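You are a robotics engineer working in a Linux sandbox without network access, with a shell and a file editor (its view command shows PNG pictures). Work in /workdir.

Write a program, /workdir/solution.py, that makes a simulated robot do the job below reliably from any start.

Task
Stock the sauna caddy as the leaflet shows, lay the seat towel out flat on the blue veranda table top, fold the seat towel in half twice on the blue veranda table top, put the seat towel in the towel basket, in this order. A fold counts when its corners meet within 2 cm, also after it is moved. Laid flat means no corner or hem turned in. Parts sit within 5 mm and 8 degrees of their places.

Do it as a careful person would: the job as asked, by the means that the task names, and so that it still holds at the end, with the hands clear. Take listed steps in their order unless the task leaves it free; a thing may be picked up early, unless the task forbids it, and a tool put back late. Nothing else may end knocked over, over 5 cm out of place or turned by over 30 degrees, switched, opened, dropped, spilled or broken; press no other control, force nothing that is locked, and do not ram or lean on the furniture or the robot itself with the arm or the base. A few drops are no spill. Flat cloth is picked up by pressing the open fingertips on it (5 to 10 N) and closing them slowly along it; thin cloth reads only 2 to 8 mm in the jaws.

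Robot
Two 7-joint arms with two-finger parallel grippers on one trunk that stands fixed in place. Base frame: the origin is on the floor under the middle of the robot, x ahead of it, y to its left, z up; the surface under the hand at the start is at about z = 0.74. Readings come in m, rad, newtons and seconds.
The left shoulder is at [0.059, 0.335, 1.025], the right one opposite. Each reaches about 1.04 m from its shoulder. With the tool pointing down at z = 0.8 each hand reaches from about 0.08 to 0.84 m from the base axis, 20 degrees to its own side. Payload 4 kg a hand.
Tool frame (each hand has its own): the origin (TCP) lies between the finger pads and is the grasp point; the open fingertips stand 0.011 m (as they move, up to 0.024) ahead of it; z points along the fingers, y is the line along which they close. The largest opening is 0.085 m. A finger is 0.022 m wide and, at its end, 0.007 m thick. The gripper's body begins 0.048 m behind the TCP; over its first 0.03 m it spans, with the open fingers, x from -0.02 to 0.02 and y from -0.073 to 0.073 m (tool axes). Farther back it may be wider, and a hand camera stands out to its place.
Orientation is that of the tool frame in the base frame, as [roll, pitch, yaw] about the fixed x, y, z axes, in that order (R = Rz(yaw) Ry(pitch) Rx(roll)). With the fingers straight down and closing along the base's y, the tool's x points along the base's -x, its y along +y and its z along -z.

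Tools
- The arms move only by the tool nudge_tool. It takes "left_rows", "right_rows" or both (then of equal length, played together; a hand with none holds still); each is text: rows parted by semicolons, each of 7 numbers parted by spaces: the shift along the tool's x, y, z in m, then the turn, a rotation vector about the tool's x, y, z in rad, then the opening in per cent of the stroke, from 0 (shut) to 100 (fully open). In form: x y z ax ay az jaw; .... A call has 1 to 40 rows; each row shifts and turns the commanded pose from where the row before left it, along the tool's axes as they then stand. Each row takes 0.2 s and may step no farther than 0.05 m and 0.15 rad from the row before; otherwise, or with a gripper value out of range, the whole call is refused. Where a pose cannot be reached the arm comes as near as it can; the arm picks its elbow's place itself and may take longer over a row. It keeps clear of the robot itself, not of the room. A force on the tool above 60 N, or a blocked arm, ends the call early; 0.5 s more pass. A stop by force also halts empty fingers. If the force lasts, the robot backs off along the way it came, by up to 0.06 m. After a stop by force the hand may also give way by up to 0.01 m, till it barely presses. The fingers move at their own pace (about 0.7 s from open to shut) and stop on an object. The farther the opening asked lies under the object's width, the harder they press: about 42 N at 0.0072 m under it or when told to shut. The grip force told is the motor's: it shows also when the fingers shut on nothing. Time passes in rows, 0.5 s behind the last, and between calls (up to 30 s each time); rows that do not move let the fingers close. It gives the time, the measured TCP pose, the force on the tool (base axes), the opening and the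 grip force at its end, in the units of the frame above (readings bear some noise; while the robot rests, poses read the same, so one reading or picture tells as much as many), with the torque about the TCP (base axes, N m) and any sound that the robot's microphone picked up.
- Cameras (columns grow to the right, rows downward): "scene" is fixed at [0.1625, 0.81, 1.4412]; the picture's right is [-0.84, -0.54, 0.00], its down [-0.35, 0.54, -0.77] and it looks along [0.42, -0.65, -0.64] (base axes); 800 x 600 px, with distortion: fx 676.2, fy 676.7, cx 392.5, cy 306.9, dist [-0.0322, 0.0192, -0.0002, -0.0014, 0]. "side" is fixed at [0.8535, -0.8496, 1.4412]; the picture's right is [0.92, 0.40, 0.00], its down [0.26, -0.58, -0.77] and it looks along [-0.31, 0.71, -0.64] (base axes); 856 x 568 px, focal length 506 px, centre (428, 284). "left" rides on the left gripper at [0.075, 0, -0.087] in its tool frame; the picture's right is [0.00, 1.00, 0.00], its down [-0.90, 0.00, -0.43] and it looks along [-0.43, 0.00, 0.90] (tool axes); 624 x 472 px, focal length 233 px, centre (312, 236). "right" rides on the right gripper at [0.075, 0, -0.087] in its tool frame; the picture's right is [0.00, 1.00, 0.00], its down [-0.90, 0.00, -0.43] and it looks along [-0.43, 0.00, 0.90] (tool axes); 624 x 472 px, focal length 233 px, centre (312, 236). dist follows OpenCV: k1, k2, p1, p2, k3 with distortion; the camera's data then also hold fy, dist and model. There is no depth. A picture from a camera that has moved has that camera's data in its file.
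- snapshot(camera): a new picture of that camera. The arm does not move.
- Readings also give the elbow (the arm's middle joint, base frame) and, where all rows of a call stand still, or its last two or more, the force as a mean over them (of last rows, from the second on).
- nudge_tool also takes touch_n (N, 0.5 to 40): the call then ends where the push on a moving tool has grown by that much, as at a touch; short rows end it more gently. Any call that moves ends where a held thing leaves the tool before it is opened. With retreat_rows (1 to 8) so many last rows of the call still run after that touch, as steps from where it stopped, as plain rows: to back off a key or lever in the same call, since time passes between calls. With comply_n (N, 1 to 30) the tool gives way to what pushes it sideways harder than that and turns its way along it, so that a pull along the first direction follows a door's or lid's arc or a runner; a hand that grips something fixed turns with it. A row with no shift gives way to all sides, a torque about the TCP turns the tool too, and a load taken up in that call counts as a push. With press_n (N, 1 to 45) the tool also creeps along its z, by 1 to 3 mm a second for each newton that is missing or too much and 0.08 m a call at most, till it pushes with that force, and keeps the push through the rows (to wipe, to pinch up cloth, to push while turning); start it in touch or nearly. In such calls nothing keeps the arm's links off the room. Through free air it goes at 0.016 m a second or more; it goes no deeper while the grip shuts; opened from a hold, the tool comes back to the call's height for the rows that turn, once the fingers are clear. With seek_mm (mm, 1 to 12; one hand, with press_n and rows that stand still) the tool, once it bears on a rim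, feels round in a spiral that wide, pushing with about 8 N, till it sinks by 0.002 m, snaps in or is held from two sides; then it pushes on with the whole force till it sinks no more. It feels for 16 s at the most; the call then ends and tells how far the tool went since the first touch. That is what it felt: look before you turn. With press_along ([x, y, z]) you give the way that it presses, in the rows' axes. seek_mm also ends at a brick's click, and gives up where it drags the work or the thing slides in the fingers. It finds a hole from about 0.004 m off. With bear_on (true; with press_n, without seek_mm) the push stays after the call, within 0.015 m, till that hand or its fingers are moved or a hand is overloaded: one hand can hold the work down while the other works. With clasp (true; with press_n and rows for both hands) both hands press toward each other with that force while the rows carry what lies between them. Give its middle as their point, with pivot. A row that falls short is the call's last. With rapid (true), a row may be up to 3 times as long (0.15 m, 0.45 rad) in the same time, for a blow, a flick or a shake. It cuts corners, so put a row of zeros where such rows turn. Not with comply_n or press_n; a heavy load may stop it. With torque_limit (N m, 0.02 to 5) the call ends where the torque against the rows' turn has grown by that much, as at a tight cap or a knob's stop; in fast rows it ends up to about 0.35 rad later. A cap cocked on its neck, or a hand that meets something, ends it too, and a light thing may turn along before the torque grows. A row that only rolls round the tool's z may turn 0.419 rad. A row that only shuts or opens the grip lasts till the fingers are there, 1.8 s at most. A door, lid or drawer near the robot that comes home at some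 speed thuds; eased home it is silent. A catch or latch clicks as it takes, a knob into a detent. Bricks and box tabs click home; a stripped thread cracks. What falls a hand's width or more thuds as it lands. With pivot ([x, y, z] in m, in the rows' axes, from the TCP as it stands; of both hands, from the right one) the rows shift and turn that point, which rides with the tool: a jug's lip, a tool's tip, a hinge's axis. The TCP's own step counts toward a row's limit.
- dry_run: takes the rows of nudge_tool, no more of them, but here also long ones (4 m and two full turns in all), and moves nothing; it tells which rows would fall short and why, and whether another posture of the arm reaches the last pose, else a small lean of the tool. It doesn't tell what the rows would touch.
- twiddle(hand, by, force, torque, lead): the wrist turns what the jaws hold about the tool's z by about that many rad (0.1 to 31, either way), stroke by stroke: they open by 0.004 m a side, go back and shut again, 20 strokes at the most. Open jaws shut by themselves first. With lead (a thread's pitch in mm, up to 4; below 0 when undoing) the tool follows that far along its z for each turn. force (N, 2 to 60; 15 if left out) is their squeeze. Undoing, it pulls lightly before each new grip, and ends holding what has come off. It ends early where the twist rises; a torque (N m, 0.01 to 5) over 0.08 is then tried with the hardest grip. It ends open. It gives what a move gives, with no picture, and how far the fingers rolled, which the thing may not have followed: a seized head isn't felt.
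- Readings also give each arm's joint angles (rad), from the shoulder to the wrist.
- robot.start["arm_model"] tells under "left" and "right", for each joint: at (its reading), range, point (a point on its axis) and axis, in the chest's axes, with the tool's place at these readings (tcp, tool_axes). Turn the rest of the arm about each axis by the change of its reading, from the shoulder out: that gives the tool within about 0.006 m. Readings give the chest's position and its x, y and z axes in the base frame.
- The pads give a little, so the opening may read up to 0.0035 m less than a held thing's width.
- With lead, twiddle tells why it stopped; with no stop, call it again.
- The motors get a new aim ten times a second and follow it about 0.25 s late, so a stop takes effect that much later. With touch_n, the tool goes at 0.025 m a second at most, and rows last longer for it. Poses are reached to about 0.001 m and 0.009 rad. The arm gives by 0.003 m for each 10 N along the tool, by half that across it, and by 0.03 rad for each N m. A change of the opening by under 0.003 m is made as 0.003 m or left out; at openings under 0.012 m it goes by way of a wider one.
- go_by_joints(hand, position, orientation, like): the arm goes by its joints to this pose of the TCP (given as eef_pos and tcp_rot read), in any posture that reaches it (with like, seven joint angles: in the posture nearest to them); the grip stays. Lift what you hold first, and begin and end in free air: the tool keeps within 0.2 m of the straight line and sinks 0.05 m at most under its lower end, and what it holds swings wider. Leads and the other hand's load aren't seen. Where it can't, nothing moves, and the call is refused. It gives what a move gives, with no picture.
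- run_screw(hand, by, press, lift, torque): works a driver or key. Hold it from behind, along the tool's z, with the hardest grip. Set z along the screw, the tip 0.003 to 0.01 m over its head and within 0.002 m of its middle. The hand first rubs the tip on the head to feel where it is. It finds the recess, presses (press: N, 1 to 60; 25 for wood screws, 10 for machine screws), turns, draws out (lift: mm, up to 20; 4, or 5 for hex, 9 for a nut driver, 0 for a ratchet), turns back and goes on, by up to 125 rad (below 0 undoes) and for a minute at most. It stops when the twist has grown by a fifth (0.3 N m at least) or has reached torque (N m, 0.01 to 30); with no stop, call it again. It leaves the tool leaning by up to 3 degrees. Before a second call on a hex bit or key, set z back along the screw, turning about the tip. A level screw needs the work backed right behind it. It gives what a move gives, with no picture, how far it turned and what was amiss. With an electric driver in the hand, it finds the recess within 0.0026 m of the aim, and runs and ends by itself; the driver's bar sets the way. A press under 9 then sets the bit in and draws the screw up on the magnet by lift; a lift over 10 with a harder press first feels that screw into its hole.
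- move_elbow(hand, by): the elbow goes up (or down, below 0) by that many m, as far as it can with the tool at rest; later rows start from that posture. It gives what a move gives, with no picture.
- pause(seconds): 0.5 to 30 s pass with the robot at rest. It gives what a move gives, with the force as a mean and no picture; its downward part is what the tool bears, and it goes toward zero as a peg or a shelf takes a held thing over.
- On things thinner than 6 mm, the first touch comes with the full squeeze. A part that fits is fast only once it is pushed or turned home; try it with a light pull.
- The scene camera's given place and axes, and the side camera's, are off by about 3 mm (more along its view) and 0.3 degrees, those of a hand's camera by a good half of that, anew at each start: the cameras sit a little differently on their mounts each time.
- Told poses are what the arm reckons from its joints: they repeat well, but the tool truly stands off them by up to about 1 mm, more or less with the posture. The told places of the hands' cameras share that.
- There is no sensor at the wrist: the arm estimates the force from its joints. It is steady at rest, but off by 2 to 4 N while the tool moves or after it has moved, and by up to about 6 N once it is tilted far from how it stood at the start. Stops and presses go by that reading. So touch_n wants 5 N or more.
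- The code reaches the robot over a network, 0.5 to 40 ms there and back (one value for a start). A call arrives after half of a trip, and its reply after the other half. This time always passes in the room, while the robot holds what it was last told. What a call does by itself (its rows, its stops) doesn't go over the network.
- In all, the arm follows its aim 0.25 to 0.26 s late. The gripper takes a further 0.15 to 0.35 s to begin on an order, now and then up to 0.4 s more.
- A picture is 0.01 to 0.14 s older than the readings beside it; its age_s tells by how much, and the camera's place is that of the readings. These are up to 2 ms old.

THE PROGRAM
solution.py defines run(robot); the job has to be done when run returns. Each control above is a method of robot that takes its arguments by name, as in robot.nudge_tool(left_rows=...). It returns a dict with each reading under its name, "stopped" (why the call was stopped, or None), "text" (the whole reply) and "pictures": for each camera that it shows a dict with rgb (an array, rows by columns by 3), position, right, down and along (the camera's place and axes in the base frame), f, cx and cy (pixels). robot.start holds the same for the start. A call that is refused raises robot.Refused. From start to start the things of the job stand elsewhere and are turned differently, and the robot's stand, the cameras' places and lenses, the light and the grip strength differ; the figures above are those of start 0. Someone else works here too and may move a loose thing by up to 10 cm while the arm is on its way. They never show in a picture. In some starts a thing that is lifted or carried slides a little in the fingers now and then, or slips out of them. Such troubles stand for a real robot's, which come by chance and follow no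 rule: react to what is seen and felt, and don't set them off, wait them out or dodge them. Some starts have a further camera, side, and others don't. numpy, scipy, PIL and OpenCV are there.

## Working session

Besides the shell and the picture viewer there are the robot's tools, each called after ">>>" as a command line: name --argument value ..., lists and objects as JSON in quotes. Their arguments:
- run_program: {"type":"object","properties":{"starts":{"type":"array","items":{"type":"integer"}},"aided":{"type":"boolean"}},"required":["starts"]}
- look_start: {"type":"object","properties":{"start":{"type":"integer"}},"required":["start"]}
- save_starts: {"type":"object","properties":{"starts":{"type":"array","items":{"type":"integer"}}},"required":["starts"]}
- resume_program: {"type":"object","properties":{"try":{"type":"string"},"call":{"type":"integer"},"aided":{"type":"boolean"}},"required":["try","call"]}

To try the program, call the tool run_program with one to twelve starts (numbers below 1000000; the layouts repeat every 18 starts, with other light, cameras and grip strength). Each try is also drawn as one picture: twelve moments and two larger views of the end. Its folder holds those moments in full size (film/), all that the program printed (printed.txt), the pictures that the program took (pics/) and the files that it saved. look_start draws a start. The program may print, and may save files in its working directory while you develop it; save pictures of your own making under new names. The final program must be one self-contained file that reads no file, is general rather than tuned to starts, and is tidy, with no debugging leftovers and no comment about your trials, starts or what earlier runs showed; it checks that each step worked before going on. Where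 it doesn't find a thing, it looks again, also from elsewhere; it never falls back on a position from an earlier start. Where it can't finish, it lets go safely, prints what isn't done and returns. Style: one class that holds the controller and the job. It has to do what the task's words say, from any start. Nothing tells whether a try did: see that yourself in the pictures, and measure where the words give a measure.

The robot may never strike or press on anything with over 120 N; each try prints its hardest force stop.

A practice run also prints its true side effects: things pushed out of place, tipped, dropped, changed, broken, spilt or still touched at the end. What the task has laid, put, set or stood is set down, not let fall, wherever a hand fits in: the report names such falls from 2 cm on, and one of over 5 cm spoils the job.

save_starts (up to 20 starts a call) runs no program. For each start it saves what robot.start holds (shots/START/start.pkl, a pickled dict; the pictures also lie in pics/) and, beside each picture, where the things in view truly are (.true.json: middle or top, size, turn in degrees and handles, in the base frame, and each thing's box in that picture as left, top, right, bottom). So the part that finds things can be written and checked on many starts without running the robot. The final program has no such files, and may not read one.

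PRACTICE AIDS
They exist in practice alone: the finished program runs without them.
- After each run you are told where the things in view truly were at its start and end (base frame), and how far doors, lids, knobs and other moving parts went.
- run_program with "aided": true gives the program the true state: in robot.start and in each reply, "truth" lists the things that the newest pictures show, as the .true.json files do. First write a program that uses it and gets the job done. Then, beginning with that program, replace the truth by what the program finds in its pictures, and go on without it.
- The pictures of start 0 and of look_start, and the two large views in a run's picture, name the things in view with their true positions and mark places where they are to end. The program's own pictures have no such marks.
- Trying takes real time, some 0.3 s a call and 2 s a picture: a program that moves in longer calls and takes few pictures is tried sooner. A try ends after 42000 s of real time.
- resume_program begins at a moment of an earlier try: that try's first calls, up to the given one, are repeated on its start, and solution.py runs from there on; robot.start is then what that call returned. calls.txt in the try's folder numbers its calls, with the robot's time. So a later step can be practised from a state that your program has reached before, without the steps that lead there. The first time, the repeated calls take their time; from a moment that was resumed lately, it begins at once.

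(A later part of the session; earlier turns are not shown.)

```bash
cd /workdir; sed -n 988,1302p dev/core.py
```

```text
    # ---- seeing the towel ----

    def room(self, points):
        """How far table points lie from the front edge, the basket, the caddy and the leaflet."""
        def from_box(frame, size):
            return np.linalg.norm(np.maximum(np.abs(within(frame, points)) - np.array(size[:2]) / 2, 0), axis=-1)

        stand = np.r_[placed(self.leaflet, (0.2, 0.0)), self.leaflet[2]]
        return np.stack([points[..., 0] - self.front, from_box(self.basket, BASKET), from_box(self.caddy, CADDY_SIZE),
                         from_box(stand, (0.4, LEAFLET[1]))], -1)

    def look_down(self, hand, place, z):
        """A picture of the table round a place, at which the fingers point from a height."""
        away = unit(place - SHOULDER[hand][:2])
        yaw = SIDE[hand] * max(0.0, SIDE[hand] * bearing(away) + 0.25)
        for back in np.arange(0, 0.3, 0.01):
            pose = self.leaning(hand, place - back * away, z - TABLE, yaw, STROKE)
            if (z - TABLE) * np.linalg.norm(tool_axes(pose)[:2, 2]) < back + 0.005:
                break
        self.go(hand, pose, rest=2)
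        return self.look(hand)

    def find_site(self):
        """Find the basket and the table's edge, and choose where the towel is to lie. Returns whether that worked."""
        for turn in range(4):
            shift = 0.05 * min(turn, 1) * heading(2.4 * turn)
            views = [self.look_down("right", shift + place, 1.12) for place in ((0.36, -0.2), (0.55, -0.3))]
            front, (basket, contrast) = table_front(views[0]), find_basket(views)
            self.note("front", front, "basket", basket, round(contrast, 2))
            if front is not None and contrast > 0.4:
                self.front, self.basket = front, basket
                sites = plane_grid((0.35, -0.25), (0.65, 0.25), 0.005).reshape(-1, 2)
                spare = self.room(sites[:, None] + spaced(SQUARE * TOWEL[::-1], 0.02)).min(1) - (0.055, 0.08, 0.09, 0.06)
                crowding = np.sum(np.minimum(spare, 0) ** 2, axis=1) + 0.02 * np.sum((sites - (0.48, 0.0)) ** 2, axis=1)
                self.site = sites[np.argmin(crowding)]
                self.note("site", self.site, spare[np.argmin(crowding)])
                self.park("right")
                return True
        return False

    def map_towel(self, view):
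        grid = plane_grid((self.front, self.basket[1] - 0.2), (self.front + TABLE_DEPTH - 0.05, self.caddy[1] + 0.1), CELL)
        room = self.room(grid)
        blueness = sample(view["tint"], project(view, raised(grid, TABLE)))[..., 1]
        wood = cv2.dilate(np.uint8(blueness < np.percentile(blueness, 80) - 0.55), np.ones((5, 5))) > 0
        return map_cloth(view, grid, np.all(room >= (0.005, 0.0, 0.008, 0.008), axis=-1) & ~(wood & (room[..., 1] < 0.05)))

    def see_towel(self, place, z=1.13, hand="left"):
        """Look at the towel, from higher up or farther aside until all of it shows."""
        cloth = None
        for turn in range(4):
            cloth = self.map_towel(self.look_down(hand, place + (0.01, 0.0), min(z + 0.04 * turn, 1.2)))
            if cloth is None:
                place = self.site + 0.12 * heading(2.4 * turn)
            elif cloth.cut:
                place = (cloth.outline.min(0) + cloth.outline.max(0)) / 2
            else:
                break
        self.tell("round")
        return cloth

    def follow_basket(self):
        """Look where the basket stands now."""
        basket, contrast = find_basket([self.look_down("right", self.basket[:2], 1.08)], *(self.basket + np.outer((-1, 1), (0.13, 0.13, 0.6))))
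        self.note("basket now", np.round(1000 * (basket - self.basket)), round(contrast, 2))
        if contrast > 0.4:
            self.basket = basket

    # ---- handling the towel ----

    def leaning(self, hand, place, lift, yaw, gap, tilt=(0.0, 0.0), other=None):
        """The most upright reachable pose with the fingertips over a place, clear of the other arm if its pose is given.

        Near the table both fingertips stay equally high, but for a tilt that is asked."""
        azimuth = bearing(np.subtract(place, SHOULDER[hand][:2]))
        yaw = azimuth + SIDE[hand] * np.clip(SIDE[hand] * (yaw - azimuth), 0.13, 5.4)
        away = heading(azimuth - yaw) * np.sign(np.linalg.norm(place - SHOULDER[hand][:2]) - 0.35)
        ways = [unit(away * (1, 0)), away] if lift < 0.03 and gap > 0.037 else [away]
        for way, lean in ((way, lean) for way in ways for lean in np.arange(0, 0.6 if way[1] == 0 else 1.2, 0.02)):
            ahead, aside = np.sin(lean) * way + tilt @ spin(yaw)
            pose = Pose(0, 0, 0, yaw, np.arcsin(np.clip(ahead / np.sqrt(1 - aside ** 2), -1, 1)), np.arcsin(aside), gap)
            axes = tool_axes(pose)
            tips = raised(place, TABLE + lift + np.abs(axes[2, :2]) @ (0.011, gap / 2 + 0.005))
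            pose = Pose(*(tips - tip_reach(gap) * axes[:, 2]), *pose[3:])
            clear = other is None or cdist([wrist(pose)], forearm(OTHER[hand], other)).min() > 0.115
            if clear and self.spare_reach(hand, pose) > 0.012:
                break
        return pose

    def nearest_yaw(self, hand, place, way):
        """The yaw nearest to the hand's own in which its fingers close along a way."""
        yaws = [self.wrist_yaw(hand, place, bearing(way) + turn) for turn in (np.pi / 2, -np.pi / 2)]
        return sorted(yaws, key=lambda choice: abs(choice[0] - self.goal[hand].yaw) + 10 * (choice[1] < 0))[0][0]

    def fits(self, hand, pose):
        """Whether a hand reaches a pose and has room there."""
        posts = self.obstacles(None)
        posts = posts[np.linalg.norm(posts[:, :2] - pose[:2], axis=1) < 0.2]
        return self.spare_reach(hand, pose) > 0.01 and self.clearance(pose, box_points(hand_boxes(pose.gap), 0.02), posts) > 0.004

    def apart(self, *poses):
        """The least distance between the hands in two poses."""
        one, other = (pose[:3] + box_points(hand_boxes(pose.gap), 0.025) @ tool_axes(pose).T for pose in poses)
        return cdist(one, other).min()

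    def park(self, *hands):
        """Take empty hands up and out of the way."""
        paths = {}
        for hand in hands:
            now = self.goal[hand]
            paths[hand] = [now if now.z > 0.88 else self.leaning(hand, now[:2], 0.13, now.yaw, now.gap),
                           self.park_pose(hand)._replace(gap=STROKE)]
        arrived = self.move(paths)
        for hand in hands:
            if not arrived or np.abs(np.subtract(self.state[hand + "_joint angles"], POSTURE)[[0, 2, 4]]).max() > 0.9:
                self.note("HOME", hand, self.state[hand + "_joint angles"])
                self.home(hand)

    def make_way_for(self, hand):
        """Swing the other arm out, so that a hand can work all over the table."""
        self.park(*SIDE)
        self.go(OTHER[hand], Pose(0.3, -0.6 * SIDE[hand], 1.12, -1.1 * SIDE[hand]))

    def hands_at(self, hold, gap):
        """Both hands' poses in a hold. Close together they lean apart, and the nearer one gives way to the other."""
        line = heading(hold.angle)
        places = {hand: hold[:2] + SIDE[hand] * hold.span / 2 * line for hand in SIDE}
        far, near = sorted(SIDE, key=lambda hand: -places[hand][0])
        splay, tilt, inward = 2.5 * (0.17 - hold.span), hold.tilt * forward(hold), SIDE[near] * line
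        poses = {far: self.leaning(far, places[far], hold.lift, hold.angle + self.twist[far], gap, tilt + max(splay, 0.0) * inward)}
        splay = max(2 * splay - tool_axes(poses[far])[:2, 2] @ inward, 0.0)
        poses[near] = self.leaning(near, places[near], hold.lift, hold.angle + self.twist[near], gap, tilt - splay * inward, poses[far])
        return {hand: poses[hand] for hand in SIDE}

    def carry(self, *holds, gap=0.0, pace=0.04, **options):
        """Lead both hands together through some holds. Returns whether they arrived."""
        steps = []
        for hold in holds:
            change = np.subtract(hold, self.hold)
            count = int(np.ceil(max((np.linalg.norm(change[:3]) + abs(change[4]) / 2) / pace, abs(change[3]) / 0.1, 1)))
            steps += [self.hands_at(Hold(*(self.hold + change * (k + 1) / count)), gap) for k in range(count)]
            self.hold = hold
        return self.move({hand: [step[hand] for step in steps] for hand in SIDE}, **options)

    def measure_hold(self):
        """Take the hold from where the shut fingertips are."""
        self.hold = hold_between(*(place + tip_reach(0) * axes[:, 2] - TABLE * UP for place, axes in map(self.tool, SIDE)))

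    def grips(self, *hands):
        return all(self.goal[hand].gap == 0 and 0.0007 < self.width(hand) < 0.014 for hand in hands)

    def pinch(self, poses, drift=(0.0, 0.0), most=STROKE):
        """Close the fingertips slowly along the cloth and ease it off the table. Returns whether all hands have cloth.

        With a drift, the hands move that way as they close, so that the fingers on that side stand still."""
        closing = {}
        for hand, pose in poses.items():
            self.go(hand, pose._replace(z=pose.z - 0.006), touch_n=6)
            self.note("touch", hand, np.round(pose, 3), round(self.tool(hand)[0][2] - pose.z, 4))
            gaps = np.linspace(pose.gap, 0.0, 1 + round(pose.gap / 0.0056))
            late = np.r_[gaps[0], gaps[:-1]]  # the fingers follow a row behind the arm
            sag = np.abs(tool_axes(pose)[2, 1:]) @ [late / 2, [tip_reach(gap) for gap in late]]
            levels = self.tool(hand)[0][2] - 0.0035 + 0.8 * (sag - sag[0])
            places = pose[:2] + np.outer(pose.gap - late, drift) / 2 + np.outer(np.arange(len(gaps)) % 2, 0.001 * heading(pose.yaw))
            closing[hand] = [Pose(*place, z, *pose[3:6], gap) for place, z, gap in zip(places, levels, gaps)]
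        self.move(closing, rest=3, stroking=True)
        self.note("shut", [(self.width(hand), self.state[hand + "_ft_force"]) for hand in poses])
        if max(map(self.width, poses)) > most:
            self.peek(*poses)
            return False
        self.move({hand: [path[-1]._replace(z=path[-1].z + rise) for rise in np.geomspace(0.0015, 0.02, 9)]
                   for hand, path in closing.items()}, rest=1)
        self.note("eased", [self.width(hand) for hand in poses])
        self.peek(*poses)
        return self.grips(*poses)

    def turn_up(self, poses_at, floor, pin, shove):
        """Turn an edge up like a page and take it by its faces. Returns whether all hands have cloth.

        The inner fingers rest on the cloth's top, at `floor` and `pin` inside, while the outer ones shove the edge in and
        then lift it. `poses_at` gives the hands' poses by distance inside the edge, height, inward tilt and opening."""
        def at(outer, outer_z, inner, inner_z):
            tilt = (inner_z - outer_z) / np.hypot(inner - outer + 0.007, inner_z - outer_z)
            return poses_at((outer + inner) / 2, min(outer_z, inner_z) + 0.002 * abs(tilt), tilt, (inner - outer) / np.sqrt(1 - tilt ** 2))

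        first, lip, clear = at(-0.008, 0.0, pin, floor), shove + PAGE_TURN[-1][0], floor + 0.0027
        steps = [at(outer, -0.0015, pin, floor - 0.0015) for outer in np.linspace(-0.008, shove, 4)]
        steps += [at(shove + outer, z - 0.001, pin, floor - 0.001) for outer, z in PAGE_TURN]
        steps += [at(lip, clear + 0.0025, pin, clear), at(lip, clear, (lip + pin) / 2, clear)] + [at(lip + 0.002, clear, lip + 0.002, clear)] * 3
        if not self.move({hand: [pose._replace(z=pose.z + lift) for lift in (0.08, 0.02)] for hand, pose in first.items()}, rest=1):
            return False
        paths = {}
        for hand, pose in first.items():
            self.go(hand, pose._replace(z=pose.z - 0.006), touch_n=6)
            level = self.tool(hand)[0][2] - pose.z
            self.note("level", hand, round(level, 4), np.round(pose, 3))
            paths[hand] = [Pose(*(late[hand][:3] + raised(0.001 * (k % 2) * heading(pose.yaw), level)), *late[hand][3:6], step[hand].gap)
                           for k, (late, step) in enumerate(zip(steps[:1] + steps, steps))]
        self.move(paths, rest=2, stroking=True)
        self.note("eased", [self.width(hand) for hand in paths])
        return self.grips(*paths)

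    def drop(self, *hands):
        """Open the fingers where they are and leave."""
        self.move({hand: [self.goal[hand]._replace(z=self.goal[hand].z + 0.001, gap=0.03)] for hand in hands}, rest=3)
        self.park(*hands)

    def pinch_tip(self, hand, tip, inward):
        """Pinch the cloth just inside a tip of its outline, and deeper in if that fails."""
        for depth in (0.02, 0.035, 0.06):
            place = tip + depth * inward
            pose = self.leaning(hand, place, 0.0, self.nearest_yaw(hand, place, inward), 0.04)
            if self.fits(hand, pose) and pose.x > self.front + 0.015 and self.apart(pose, self.goal[OTHER[hand]]) > 0.03:
                above = self.leaning(hand, place, 0.14, pose.yaw, pose.gap)
                if self.go(hand, above, pose._replace(z=pose.z + 0.04)) and self.pinch({hand: pose}):
                    return True
                self.set_gap(hand, 0.04, rest=2)
                self.go(hand, above)
        return False

    def choose_twist(self, holds, gap):
        """Turn each hand's camera inward or outward, so that both have room in some holds. Returns whether they do."""
        options = {hand: [] for hand in SIDE}
        for halves in range(-1, 4):
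            self.twist = {hand: SIDE[hand] * np.pi * halves for hand in SIDE}
            for hand in SIDE:
                poses = [self.hands_at(hold, gap)[hand] for hold in holds]
                strain = max(abs(pose.yaw - hold.angle - self.twist[hand]) for pose, hold in zip(poses, holds))
                if strain < 0.5 and all(self.fits(hand, pose) for pose in poses):
                    options[hand].append((self.twist[hand], 0.05 * strain + 0.0005 * halves, poses))
        best = -np.inf
        for (left, left_cost, left_poses), (right, right_cost, right_poses) in product(*options.values()):
            apart = min(0.05, *map(self.apart, left_poses, right_poses))
            if apart > 0.02 and apart - left_cost - right_cost > best:
                best, self.twist = apart - left_cost - right_cost, {"left": left, "right": right}
        return best > -np.inf

    def plan_lay(self, grip, gap, end, way, length, sweep):
        """The holds that lift cloth till a length hangs free, draw it down along a way to an end and sweep on from there.

        Away from the robot it is drawn up over the table's edge, which combs its free hem out.
        Returns None where the hands have no room."""
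        if way[0] > 0.5:
            high = Hold(max(self.front - 0.04, CROSSBAR + 0.016), end.y, length + 0.05, end.angle, grip.span)
            down = [high._replace(lift=length - 0.065), high._replace(x=self.front + 0.02, lift=length - 0.06),
                    high._replace(x=self.front + 0.45 * length, lift=0.72 * length)]
        else:
            high = Hold(*(end[:2] - (length + 0.035) * way), length + 0.05, end.angle, grip.span)
            down = [high._replace(lift=length + 0.012), shifted(high, 0.05 * way)._replace(lift=length - 0.012)]
        plan = Lay(grip, [Hold(*(2 * np.array(grip[:2]) + high[:2]) / 3, high.lift, grip.angle, grip.span), high],
                   down + [shifted(end, -0.02 * way, 0.022), end], [shifted(end, ahead * way)._replace(lift=lift) for ahead, lift in sweep])
        if grip.x - grip.span / 2 * abs(np.cos(grip.angle)) > self.front + 0.012 and self.choose_twist([grip, *plan.up, *plan.down, *plan.off], gap):
            return plan
        self.note("no room", np.round(grip, 3), np.round(end, 3))
        return None

    def approach(self, hold, gap):
        """Bring both open hands over a hold. Returns whether they got there."""
        self.park(*SIDE)
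        self.hold = READY
        ready = self.move({hand: [pose] for hand, pose in self.hands_at(self.hold, gap).items()})
        ready = ready and self.carry(hold._replace(lift=0.14), gap=gap)
        self.hold = hold._replace(lift=0.02)
        return ready

    def pinch_pair(self, hold, gap, most=0.009):
        """Pinch the cloth at both places of a hold, whose tilt pins it under the forward or the rear fingers.

        Returns whether both jaws have cloth."""
        poses, drift = self.hands_at(hold, gap), np.sign(hold.tilt) * forward(hold)
        ready = self.approach(hold, gap) and self.move({hand: [pose._replace(z=pose.z + 0.025)] for hand, pose in poses.items()}, rest=1)
        self.hold = shifted(self.hold, gap / 2 * drift)
        return ready and self.pinch(poses, drift, most)

    def lay(self, plan, gap):
        """Pinch the cloth and carry out a planned lay. Returns whether both hands kept it to the end."""
        if not self.pinch_pair(plan.grip, gap):
            self.drop(*SIDE)
            return False
        held = self.carry(self.hold._replace(lift=0.05), *plan.up, rest=5) and self.grips(*SIDE)
        self.note("hung", held, [self.width(hand) for hand in SIDE])
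        held = held and self.carry(plan.down[0], pace=0.02, rest=1)
        if held and self.carry(*plan.down[1:], pace=0.025) and self.grips(*SIDE):
            if plan.off:
                self.release(*plan.off)
            return True
        self.abandon()
        return False

    def release(self, hold, *sweep, gap=0.03):
        """Open the fingers on the way to a hold, sweep on through more holds, and leave."""
        self.carry(hold, gap=gap, rest=3)
        if sweep:
            self.carry(*sweep, gap=gap, pace=0.012)
        self.carry(self.hold._replace(lift=0.15, tilt=0.0), gap=gap)
        self.park(*SIDE)

    def abandon(self):
        """Set down in the clear whatever the hands still hold."""
        holding = [hand for hand in SIDE if self.grips(hand)]
        if holding and all(self.goal[hand].gap == 0 for hand in SIDE):
            self.measure_hold()
            aside = sum(SIDE[hand] for hand in holding) * self.hold.span / 2
            self.carry(self.hold._replace(lift=max(self.hold.lift, 0.25)),
                       Hold(self.site[0], self.site[1] - aside / 2, 0.4, np.pi / 2, self.hold.span))
        if len(holding) == 2:
            self.carry(Hold(self.site[0] + 0.08, self.site[1], 0.02, np.pi / 2, min(self.hold.span, 0.3)))
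        elif holding:
            hand = holding[0]
            self.park(OTHER[hand])
            self.go(hand, *(self.leaning(hand, self.site + (ahead, SIDE[hand] * aside), lift, 0.0, 0.0)
                            for ahead, aside, lift in ((0.0, -0.05, 0.4), (0.05, 0.12, 0.02))))
        self.drop(*SIDE)
```

```bash
cd /workdir; sed -n 1302,1707p dev/core.py
```

```text
    def draw_out(self, hand):
        """Hang the towel from one hand, draw it along the table, and pinch its tail with the other hand."""
        way = np.array([0.0, SIDE[hand]])
        here, line = np.array(self.goal[hand][:2]), self.site + (0.02, 0.0)
        self.go(OTHER[hand], self.park_pose(OTHER[hand])._replace(y=line[1] - 0.45 * SIDE[hand], yaw=-0.6 * SIDE[hand]))
        self.go(hand, self.leaning(hand, (2 * here + line) / 3, 0.2, self.goal[hand].yaw, 0.0),
                self.leaning(hand, line - 0.18 * way, 0.55, 0.0, 0.0), rest=4)
        if not self.grips(hand):
            return False
        self.go(hand, *(self.leaning(hand, line + along * way, lift, 0.0, 0.0) for along, lift in ((0.0, 0.4), (0.19, 0.19), (0.23, 0.16))),
                pace=0.035)
        cloth = self.map_towel(self.look_down(OTHER[hand], line - 0.16 * way + (0.03, 0.0), 1.02)) if self.grips(hand) else None
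        self.tell("kite")
        if cloth is None:
            return False
        tail = find_tip(cloth, -way)
        corners = [corner for corner in find_corners(cloth) if (corner[0] - tail[0]) @ way < 0.05]
        self.note("corners", np.round(corners, 3).tolist())
        return self.pinch_tip(OTHER[hand], *min(corners or [tail], key=lambda corner: corner[0] @ way))

    def stretch(self):
        """Lift the towel by both hands and part them until it is taut. Returns whether both still have it."""
        self.measure_hold()
        self.twist = {hand: np.pi * np.round(self.goal[hand].yaw / np.pi) - np.pi / 2 for hand in SIDE}
        place = np.array(self.goal["left"][:2]), np.array(self.goal["right"][:2])
        self.move({hand: [self.leaning(hand, at, 0.17, self.twist[hand] + self.hold.angle, 0.0)] for hand, at in zip(SIDE, place)})
        self.hold = self.hold._replace(lift=0.17)
        if self.grips(*SIDE) and self.carry(Hold(*self.site, 0.3, np.pi / 2, min(self.hold.span, 0.3))):
            self.carry(self.hold._replace(span=0.51), touch_n=5)
            self.measure_hold()
            self.note("span", self.hold.span)
            self.carry(self.hold._replace(span=self.hold.span - 0.012))
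        return self.grips(*SIDE)

    def open_heap(self, cloth, turn):
        """Take the towel by a tip and by the corner that then hangs lowest, and lay it down stretched between them."""
        middle = cloth.outline.mean(0)
        tips = sorted((find_tip(cloth, heading(angle)) for angle in np.arange(0, 2 * np.pi, np.pi / 8)),
                      key=lambda found: -np.linalg.norm(found[0] - middle))
        tips = [(tip, inward) for tip, inward in tips[2 * (turn % 4):]
                if np.all(self.room(tip + 0.02 * inward) > (0.02, 0.06, 0.07, 0.05))]
        tip, inward = tips[0] if tips else (middle, unit(self.site - middle))
        hand = "left" if tip[1] > middle[1] else "right"
        self.park(*SIDE)
        if not self.pinch_tip(hand, tip, inward):
            return self.park(hand)
        for passes in range(3):
            if not (self.draw_out(hand) and self.stretch()):
                return self.abandon()
            if self.hold.span > 0.36 or passes == 2:
                break
            self.carry(self.hold._replace(lift=0.06, span=min(self.hold.span, 0.28)))
            self.drop(hand)
            hand = OTHER[hand]
        line = self.site + (0.11, 0.0) + np.arange(-0.3, 0.3, 0.005)[:, None] * (0, 1)
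        free = line[np.all(self.room(line) > (0.0, 0.075, 0.085, 0.045), axis=1) | (np.abs(line - self.site)[:, 1] < 0.15)]
        end = Hold(*free.mean(0), 0.008, np.pi / 2, min(self.hold.span, np.ptp(free[:, 1])))
        if not self.carry(shifted(end, (-0.3, 0.0), 0.31)._replace(span=self.hold.span), shifted(end, (-0.12, 0.0), 0.12), end, pace=0.03):
            return self.abandon()
        self.release(end)

    def lay_by_hem(self, cloth, hem, kind):
        """Take a hem with both hands and lay the towel out behind it. Returns whether there was room to try.

        The hands keep away from the corners, which would stay creased, except from sharp ones, where the layers meet."""
        line, depth, gap = hem.line, 0.046, 0.058
        inward = leftward(line[-1] - line[0])
        for margin, short in product((0.065, 0.035), depth + np.array([0.0, 0.02, 0.04])):
            ends = [spaced(way, 0.016 if unit(leg(cloth, way[0], 0.07)) @ unit(leg(cloth, way[0], -0.07)) > 0.35 else margin)[1]
                    for way in (line, line[::-1])]
            right, left = sorted(ends, key=lambda end: end[1] + 0.4 * end[0] * (line[0, 1] + line[-1, 1]) / 2)
            edge = hold_between(*raised([left, right], 0.0))
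            facing = np.sign(inward @ forward(edge))
            grip = shifted(edge, (depth - gap / 2) * facing * forward(edge))._replace(tilt=0.05 * facing)
            angle = np.pi / 2 if kind != "side" else 0.0 if left[0] > right[0] else np.pi
            way = heading(angle + np.pi / 2 if kind == "side" else np.pi * (kind == "near"))
            ahead = np.sign(way @ heading(angle - np.pi / 2))
            end = Hold(*(self.site + (hem.drop / 2 - short) * way), 0.01, angle, grip.span, LEAN * ahead)
            plan = self.plan_lay(grip, gap, end, way, hem.drop - depth + 0.015, ((0.004, 0.01), (0.05, 0.008)))
            if plan is not None:
                self.note("LAY", kind, "flip" if ahead * facing > 0 else "keep", way.round(), hem.drop, round(grip.span, 3))
                self.last_lay = kind
                self.balked = [] if self.lay(plan, gap) else self.balked + [kind]
                return True
        return False

    def stroke(self, hand, tip, way, floor):
        """The poses of a pinned stroke toward a tip, by opening, push and slope; None where the hand has no room."""
        for swerve, turn in product((0.0, 0.35, -0.35, 0.7, -0.7), (0.0, np.pi)):
            along = way @ spin(swerve)
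            yaw, slack = self.wrist_yaw(hand, tip, self.nearest_yaw(hand, tip, along) + turn)

            def pose(gap, lift, rise):
                return self.leaning(hand, tip + (gap / 2 - PIN) * along, floor + lift + min(rise, 0.0), yaw, gap,
                                    rise / np.hypot(gap + 0.007, rise) * along)

            if slack > 0.08 and (floor or all(self.fits(hand, pose(gap, 0.0, 0.004)) for gap in (0.014, STROKE))):
                return pose
        return None

    def iron(self, tips, floor=0.0):
        """Flatten tips of the cloth: one finger pins it, and as the jaws open the other one skims outward over the tip.

        `tips` has, for each hand, the point where a tip belongs, the way outward, and how deep it is turned in.
        The outer finger rises as it meets a turned-in tip, to turn it like a page, and ends by pressing it down."""
        strokes = {hand: self.stroke(hand, tip, way, floor) for hand, (tip, way, _) in tips.items()}
        strokes = {hand: pose for hand, pose in strokes.items() if pose}
        self.note("iron", list(strokes), [round(1000 * tips[hand][2]) for hand in strokes])
        gaps = np.arange(0.012, PIN - 0.004, 0.004)
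        if not strokes or not self.move({hand: [pose(gaps[0], lift, SKIM) for lift in (0.1, 0.03)]
                                         for hand, pose in strokes.items()}, rest=1):
            return
        paths = {}
        for hand, pose in strokes.items():
            self.go(hand, pose(gaps[0], -0.004, SKIM), touch_n=6)
            level = self.tool(hand)[0][2] - pose(gaps[0], 0.0, SKIM).z - 0.002
            self.note("level", hand, round(level + 0.002, 4))
            cut = tips[hand][2]
            rises = np.interp(gaps + 0.007 - PIN + 2 * cut, (0.003, 0.012), (0.0015, 0.011)) if cut else np.full(len(gaps), SKIM)
            steps = list(zip(gaps, rises)) + [(gaps[-1], rise) for rise in (rises[-1], SKIM, 0.0, -0.003, *[-0.005] * 4, SKIM)]
            paths[hand] = [pose(gap, level, rise)._replace(gap=next_gap) for (gap, rise), (next_gap, _) in zip(steps[:1] + steps, steps)]
        self.move(paths, rest=2, stroking=True)
        self.peek(*strokes)
        for lift in (0.03, 0.1):
            self.move({hand: [pose(steps[-1][0], lift, SKIM)] for hand, pose in strokes.items()})

    def smooth(self, cloth, corners, least):
        """Iron those corners of the flat towel that lack some least length, two at a time."""
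        self.park(*SIDE)
        for edge in edges(corners, heading(0.0)):
            cuts = cdist(edge, cloth.outline).min(1)
            self.iron({hand: (tip, unit(np.sign(within(np.r_[corners.mean(0), bearing(edge[1] - edge[0])], tip)) @ spin(-bearing(edge[1] - edge[0]))),
                              max(cut, 0.014) * (cut > 0.007))
                       for hand, tip, cut in zip(("right", "left"), edge, cuts) if cut >= least})
            self.peek(*SIDE)
        self.park(*SIDE)

    def lies_as(self, cloth, size, stray, misfit):
        """The corners, long side first, if the cloth lies as a rectangle of a size within some limits; otherwise None."""
        if cloth is None or cloth.cut:
            return None
        corners, strayed = fit_sheet(cloth)
        sides = np.linalg.norm(np.roll(corners, -1, 0) - corners, axis=1)
        first = int(sides[0] + sides[2] < sides[1] + sides[3])
        errors = np.roll(sides, -first) - np.tile(size, 2)
        self.note("sheet", np.round(errors * 1000), "stray", round(strayed * 1000, 1), "area", round(cloth.area / np.prod(size), 3))
        return np.roll(corners, -first, 0) if strayed < stray and np.abs(errors).max() < misfit else None

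    def choose_lay(self, cloth, corners):
        """The kind of lay that best mends a towel which lies nearly flat.

        A lay opens what is turned up at the trailing hem; what is tucked under has to pass over the table's edge."""
        near, far = (cdist(edge, cloth.outline).min(1).max() > FLAT for edge in edges(corners, heading(0.0)))
        length, width = (np.linalg.norm(np.diff(edges(corners, heading(angle)), axis=1), axis=-1).min() for angle in (0.0, np.pi / 2))
        if self.last_lay == "flip" and (far or width < TOWEL[1] - 0.01):
            return "near"
        if length < TOWEL[0] - 0.012:
            return "flip" if self.last_lay == "side" and width > TOWEL[1] - 0.01 and not near else "far" if self.last_lay == "side" else "side"
        if self.last_lay != "far" and (near or not far and self.last_lay != "near"):
            return "far"
        return "near" if self.last_lay == "far" and width < TOWEL[1] - 0.01 else "flip"

    def spread(self, cloth, turn, wish):
        """Open the towel further: by a hem where one shows, if possible with the kind of lay wished for, otherwise by its tips."""
        options = []
        for hem in find_hems(cloth) if self.stalled < 3 else []:
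            far = leftward(hem.line[-1] - hem.line[0])[0] < 0
            for kind in ["side"] if hem.drop == TOWEL[0] else ["far"] if far else ["near", "flip"]:
                liking = (kind == wish) + 0.15 * (kind == "far") - 0.1 * (kind == "flip") - 0.2 * (kind == self.last_lay)
                options.append((hem.merit + liking - 0.6 * self.balked.count(kind), hem, kind))
        options.sort(key=lambda option: -option[0])
        self.note("hems", wish, [(np.round(hem.line[[0, -1]], 3).tolist(), round(float(merit), 2), kind) for merit, hem, kind in options[:3]])
        if any(self.lay_by_hem(cloth, hem, kind) for _, hem, kind in options[:10]):
            self.stalled = self.stalled + 1 if cloth.area < 0.75 * np.prod(TOWEL) else 0
        else:
            self.stalled, self.last_lay = 0, None
            self.open_heap(cloth, turn)

    def lay_flat(self):
        """Open the towel out until it lies flat. Returns its corners, or None."""
        smoothed, unseen = False, 0
        for turn in range(30):
            self.park(*SIDE)
            cloth = self.see_towel(self.site)
            unseen += cloth is None
            if unseen > 2 or self.state["t"] > PATIENCE:
                break
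            corners = self.lies_as(cloth, TOWEL, 0.07, 0.05)
            lack = 1.0 if corners is None else cdist(corners, cloth.outline).min(1).max()
            if not smoothed and 0.006 < lack < 0.045 and self.lies_as(cloth, TOWEL, 0.045, 0.014) is not None:
                self.note("STEP smooth", lack)
                self.smooth(cloth, corners, 0.006)
                smoothed = True
            elif lack < FLAT and self.lies_as(cloth, TOWEL, FLAT + 0.001, 0.012) is not None:
                self.inspect("flat")
                return corners
            elif cloth is not None:
                self.spread(cloth, turn, None if corners is None else self.choose_lay(cloth, corners))
                smoothed = False
        return None

    # ---- folding and stowing ----

    def beside(self, hand, other, place, lift, yaw, gap, tilt=(0.0, 0.0)):
        """A pose like `leaning` gives, leaned away from the other hand's pose as far as the two need."""
        toward = unit((other[:3] + tip_reach(0) * tool_axes(other)[:, 2])[:2] - place)
        for splay in np.arange(0.0, 0.75, 0.03):
            pose = self.leaning(hand, place, lift, yaw, gap, tilt + splay * np.sign(toward @ heading(yaw)) * heading(yaw))
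            if self.apart(pose, other) > 0.025 and cdist([wrist(pose)], forearm(OTHER[hand], other)).min() > 0.115:
                break
        return pose

    def let_lip_go(self, hand, place, lift, outward, tilt=0.0):
        """Open a hand that holds a lip, brush the lip outward, and leave."""
        yaw = self.goal[hand].yaw
        self.go(hand, self.leaning(hand, place + 0.007 * outward, lift, yaw, 0.022, tilt * outward), rest=3)
        self.go(hand, *(self.leaning(hand, place + 0.03 * outward, lift + rise, yaw, 0.022, tilt * outward) for rise in (0.0, 0.03)), pace=0.012)
        self.go(hand, self.leaning(hand, place + 0.03 * outward, 0.15, yaw, 0.022, tilt * outward))

    def fold_once(self, corners):
        """Pinch a ridge along the flat towel's middle, let both halves hang from it, and lay them down together.

        One hand keeps its end of the crease. Returns the corners of the half, or None."""
        self.note("STEP first")
        gap = 0.058
        middle = edges(corners, heading(0.0)).mean(0)
        grip = hold_between(*raised([inset(middle, -0.019), inset(middle, 0.019)], 0.0))
        end = Hold(self.site[0] - 0.02, self.site[1], 0.008, np.pi / 2, grip.span)
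        plan = self.plan_lay(grip, gap, end, heading(0.0), HALF[1] - LIP, ())
        self.note("twist", self.twist)
        if self.lay(plan, gap):
            aide = OTHER[self.lead]
            self.peek(*SIDE)
            self.let_lip_go(aide, self.fingertips(aide)[:2], 0.008, heading(0.0))
            self.park(aide)
            self.inspect("half")
            return corners

    def fingertips(self, hand):
        place, axes = self.tool(hand)
        return place + tip_reach(self.width(hand)) * axes[:, 2]

    def fold_again(self, corners):
        """Bring one end of the halved towel over to the other. Returns the corners of the quarter, or None."""
        self.note("STEP second")
        lead, aide = self.lead, OTHER[self.lead]
        pairs = edges(self.true_corners()[:, :2], heading(-SIDE[lead] * np.pi / 2)).mean(1)
        way = unit(pairs[1] - pairs[0])
        across = SIDE[lead] * leftward(way)
        pins = pairs + self.INS * across + np.outer((1, -1), self.DEEP * way)
        start = self.fingertips(lead)[:2]
        ends = np.array([start, start + 2 * (pairs.mean(0) - start) @ way * way])
        yaw = self.goal[lead].yaw

        def lead_at(before, high):
            return self.leaning(lead, ends.mean(0) + before * (ends[0] - ends[1]) / 2, 0.012 + high * FLAP,
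                                yaw + SIDE[lead] * np.pi / 2 * (1 - before ** 3), 0.0, -0.35 * across)

        def aide_at(other, before, high, tilt):
            return self.beside(aide, other, pins.mean(0) + before * (pins[0] - pins[1]) / 2, 0.011 + high * FLAP,
                               bearing(across) - SIDE[lead] * self.SLANT * before, 0.0, tilt * way)

        inward = way @ spin(SIDE[lead] * self.SLANT)

        def pinning(gap, lift, rise=0.0):
            return self.beside(aide, self.goal[lead], pins[0] - gap / 2 * inward, lift, bearing(across) - SIDE[lead] * self.SLANT, gap, -rise * inward)

        self.go(lead, lead_at(1.0, 0.0))
        self.go(aide, self.leaning(aide, pins[0] + 0.12 * way - 0.02 * across, 0.15, 0.0, 0.045), pinning(0.045, 0.05), pinning(0.045, 0.02), rest=1)
        self.go(aide, pinning(0.045, -0.002), touch_n=5)
        self.note("pinned", self.fingertips(aide), np.round(self.goal[aide], 3))
        self.go(aide, pinning(0.045, 0.0045))
        self.peek(*SIDE)
        reach = (pins[0] - start) @ inward
        self.go(lead, *(self.leaning(lead, start + reach * (1 - np.cos(angle)) * inward, 0.008 + reach * np.sin(angle), yaw + SIDE[lead] * angle / 2, 0.0, -0.4 * across)
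                        for angle in (0.5, 1.0, 1.5)), rest=1)
        self.peek(*SIDE)
        self.true_corners("raised")
        steps = [pinning(gap, 0.0045, rise) for gap, rise in ((0.045, 0), (0.035, 0.03), (0.025, 0.06), (0.017, 0.1), (0.01, 0.12), (0.004, 0.1), (0.0, 0.05), (0.0, 0.0), (0.0, 0.0))]
        self.go(aide, *(late._replace(gap=step.gap, x=late.x + 0.001 * (k % 2)) for k, (late, step) in enumerate(zip(steps, steps[1:]))), rest=2)
        self.note("eased", [self.width(aide)])
        self.peek(*SIDE)
        leads = [lead_at(before, high) for before, high, _ in SWING[1:]]
        aides = [aide_at(other, *step[:2], max(step[2], self.END)) for other, step in zip(leads, SWING[1:])]
        self.move({lead: leads[:4], aide: aides[:4]}, pace=0.03, rest=1)
        self.peek(*SIDE)
        self.true_corners("lifted")
        self.move({lead: leads[4:-2], aide: aides[4:-2]}, pace=0.03)
        self.move({lead: leads[-2:], aide: aides[-2:]}, pace=0.015, rest=1)
        self.peek(*SIDE)
        self.true_corners("down")
        self.note("end", np.round(leads[-1], 3), np.round(aides[-1], 3))
        self.let_lip_go(lead, ends[1], 0.011, across, -0.35)
        self.go(lead, self.leaning(lead, start + 0.03 * across, 0.25, yaw + SIDE[lead] * np.pi / 2, 0.022))
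        self.park(lead)
        self.go(aide, self.leaning(aide, pins[1], 0.011, aides[-1].yaw, 0.0, -0.3 * way))
        self.let_lip_go(aide, pins[1], 0.011, way @ spin(-SIDE[lead] * self.SLANT), -0.3)
        self.peek(aide)
        cloth = self.see_towel(pairs.mean(0) + 0.1 * way + 0.08 * across, 1.0, aide)
        self.inspect("quarter")
        self.nose = across - way
        return self.lies_as(cloth, QUARTER, 0.016, 0.022)

    def slide(self, start, end, turn):
        """Rest the fingertips on the folded towel's middle and slide it to a place, turning it on the way."""
        path = [self.leaning("right", start + share * (end - start), 0.0, share * turn - max(turn, 0) - 0.3, STROKE)
                for share in np.linspace(0, 1, 4)]
        if self.go("right", *(path[0]._replace(z=path[0].z + lift) for lift in (0.1, 0.03)), rest=1):
            self.go("right", path[0], touch_n=5)
            level = max(self.tool("right")[0][2] - path[0].z - 0.002, LAYER)
            self.note("rest", round(level, 4), self.state["right_ft_force"])
            self.go("right", *(pose._replace(z=pose.z + level) for pose in path), rest=1, stroking=True)
            self.nose = self.nose @ spin(-turn)
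        self.rise("right", 0.88)

    def tow(self, tip, way, along):
        """Take the folded towel by the tip where its creases meet and tow it over the rim, steering it square with the basket."""
        yaw = self.wrist_yaw("right", tip, bearing(way) - np.pi / 2)[0]
        if not self.turn_up(lambda gone, lift, tilt, gap: {"right": self.leaning("right", tip - gone * way, lift, yaw, gap, -tilt * way)},
                            0.008, 0.056, 0.012):
            return self.drop("right")
        end = placed(self.basket, np.sign(along @ spin(self.basket[2])) * (0.076, 0.066))
        points, turns = plan_tow(tip - 0.025 * way, way, end, along, self.front + 0.03)
        done = np.r_[0, np.cumsum(np.linalg.norm(np.diff(points, axis=0), axis=1))]
        lifts = np.minimum(np.interp(done, (0, 0.015, 0.05), (0.03, 0.06, 0.09)),
                           np.interp(done[-1] - done, (0, 0.015, 0.06, 0.11), (0.014, 0.03, 0.065, 0.09)))
        self.note("tow", round(np.degrees(bearing(along))), round(np.degrees(bearing(way) + turns[-1])), np.round(points[::6], 3).tolist())
        path = [self.leaning("right", point, lift, yaw + turn, 0.0, -min(8 * gone, 0.4) * way @ spin(-turn))
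                for point, lift, turn, gone in zip(points, lifts, turns, done)]
        if self.go("right", *path, pace=0.03, rest=1) and self.grips("right"):
            self.true_corners("down")
            self.peek("right")
            along = way @ spin(-turns[-1])
            for ahead, lift, tilt in ((0.003, 0.012, -0.4), (0.018, 0.03, -0.4), (0.018, 0.1, 0.0)):
                self.go("right", self.leaning("right", end + ahead * along, lift, path[-1].yaw, 0.022, tilt * along), rest=2)
        self.drop("right")

    def stow(self, corners):
        """Line the folded towel up beside the basket and tow it in. Returns whether it lies folded in there."""
        self.note("STEP stow")
        self.make_way_for("right")
        for _ in range(6):
            self.follow_basket()
            tip, middle = np.argmax(corners @ self.nose), corners.mean(0)
            way = self.nose = unit(corners[tip] - middle)
            side = np.sign(way @ leftward(corners[tip] - corners[tip ^ 1]))
            along = heading(self.basket[2] - np.pi / 2 - side * (np.pi / 2 - bearing(QUARTER)))
            spots = placed(self.basket, [(side * aside, 0.31) for aside in np.arange(0.1, -0.15, -0.01)])
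            spot = spots[np.argmax((spots[:, 0] > self.front + 0.15) & (spots[:, 0] < 0.7))]
            turn = wrap(self.basket[2] - np.pi / 2 + 0.15 * side - bearing(way))
            if np.linalg.norm(middle - self.basket[:2]) < 0.04:
                spot = self.basket[:2]
                self.slide(middle, spot, wrap(bearing(along) - bearing(way)))
            elif self.room(middle)[1] < 0.08:
                return False
            elif np.linalg.norm(spot - middle) > 0.025 or abs(turn) > 0.25:
                self.slide(middle, spot, turn)
            else:
                spot = self.basket[:2]
                self.tow(corners[tip], way, along)
            corners = self.lies_as(self.see_towel(spot, 1.0, "right"), QUARTER, 0.022, 0.028)
            self.inspect("moved")
            if corners is None:
                return False
            if np.all(np.abs(within(self.basket, corners)) < np.array(BASKET[:2]) / 2 + 0.005):
                return True
        return False

    # ---- the whole job ----

    def tend_towel(self):
        """Lay the towel flat, fold it twice and stow it; after a step that went wrong, begin again by laying it flat."""
        for _ in range(6):
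            self.done = 1
            corners = self.lay_flat()
            if corners is None:
                return
            for fold in (self.fold_once, self.fold_again):
                if corners is not None:
                    self.done += 1
                    corners = fold(corners)
            if corners is not None:
                self.done += 1
                if self.stow(corners):
                    self.done += 1
                    return

    def work(self):
        """Do the job, leave the hands clear, and say what is not done."""
        try:
            self.home("right")
            self.done = int(self.stock_caddy())
            self.note("STOCKED", self.done)
            self.park("left")
            if self.done and self.find_site():
                self.tend_towel()
            self.park(*SIDE)
        except self.robot.Refused as refusal:
            print("The robot refused a move:", refusal)
        if self.done < len(STEPS):
            print("Not done:", "; ".join(STEPS[self.done:]))


def run(robot):
    SaunaJob(robot).work()
```

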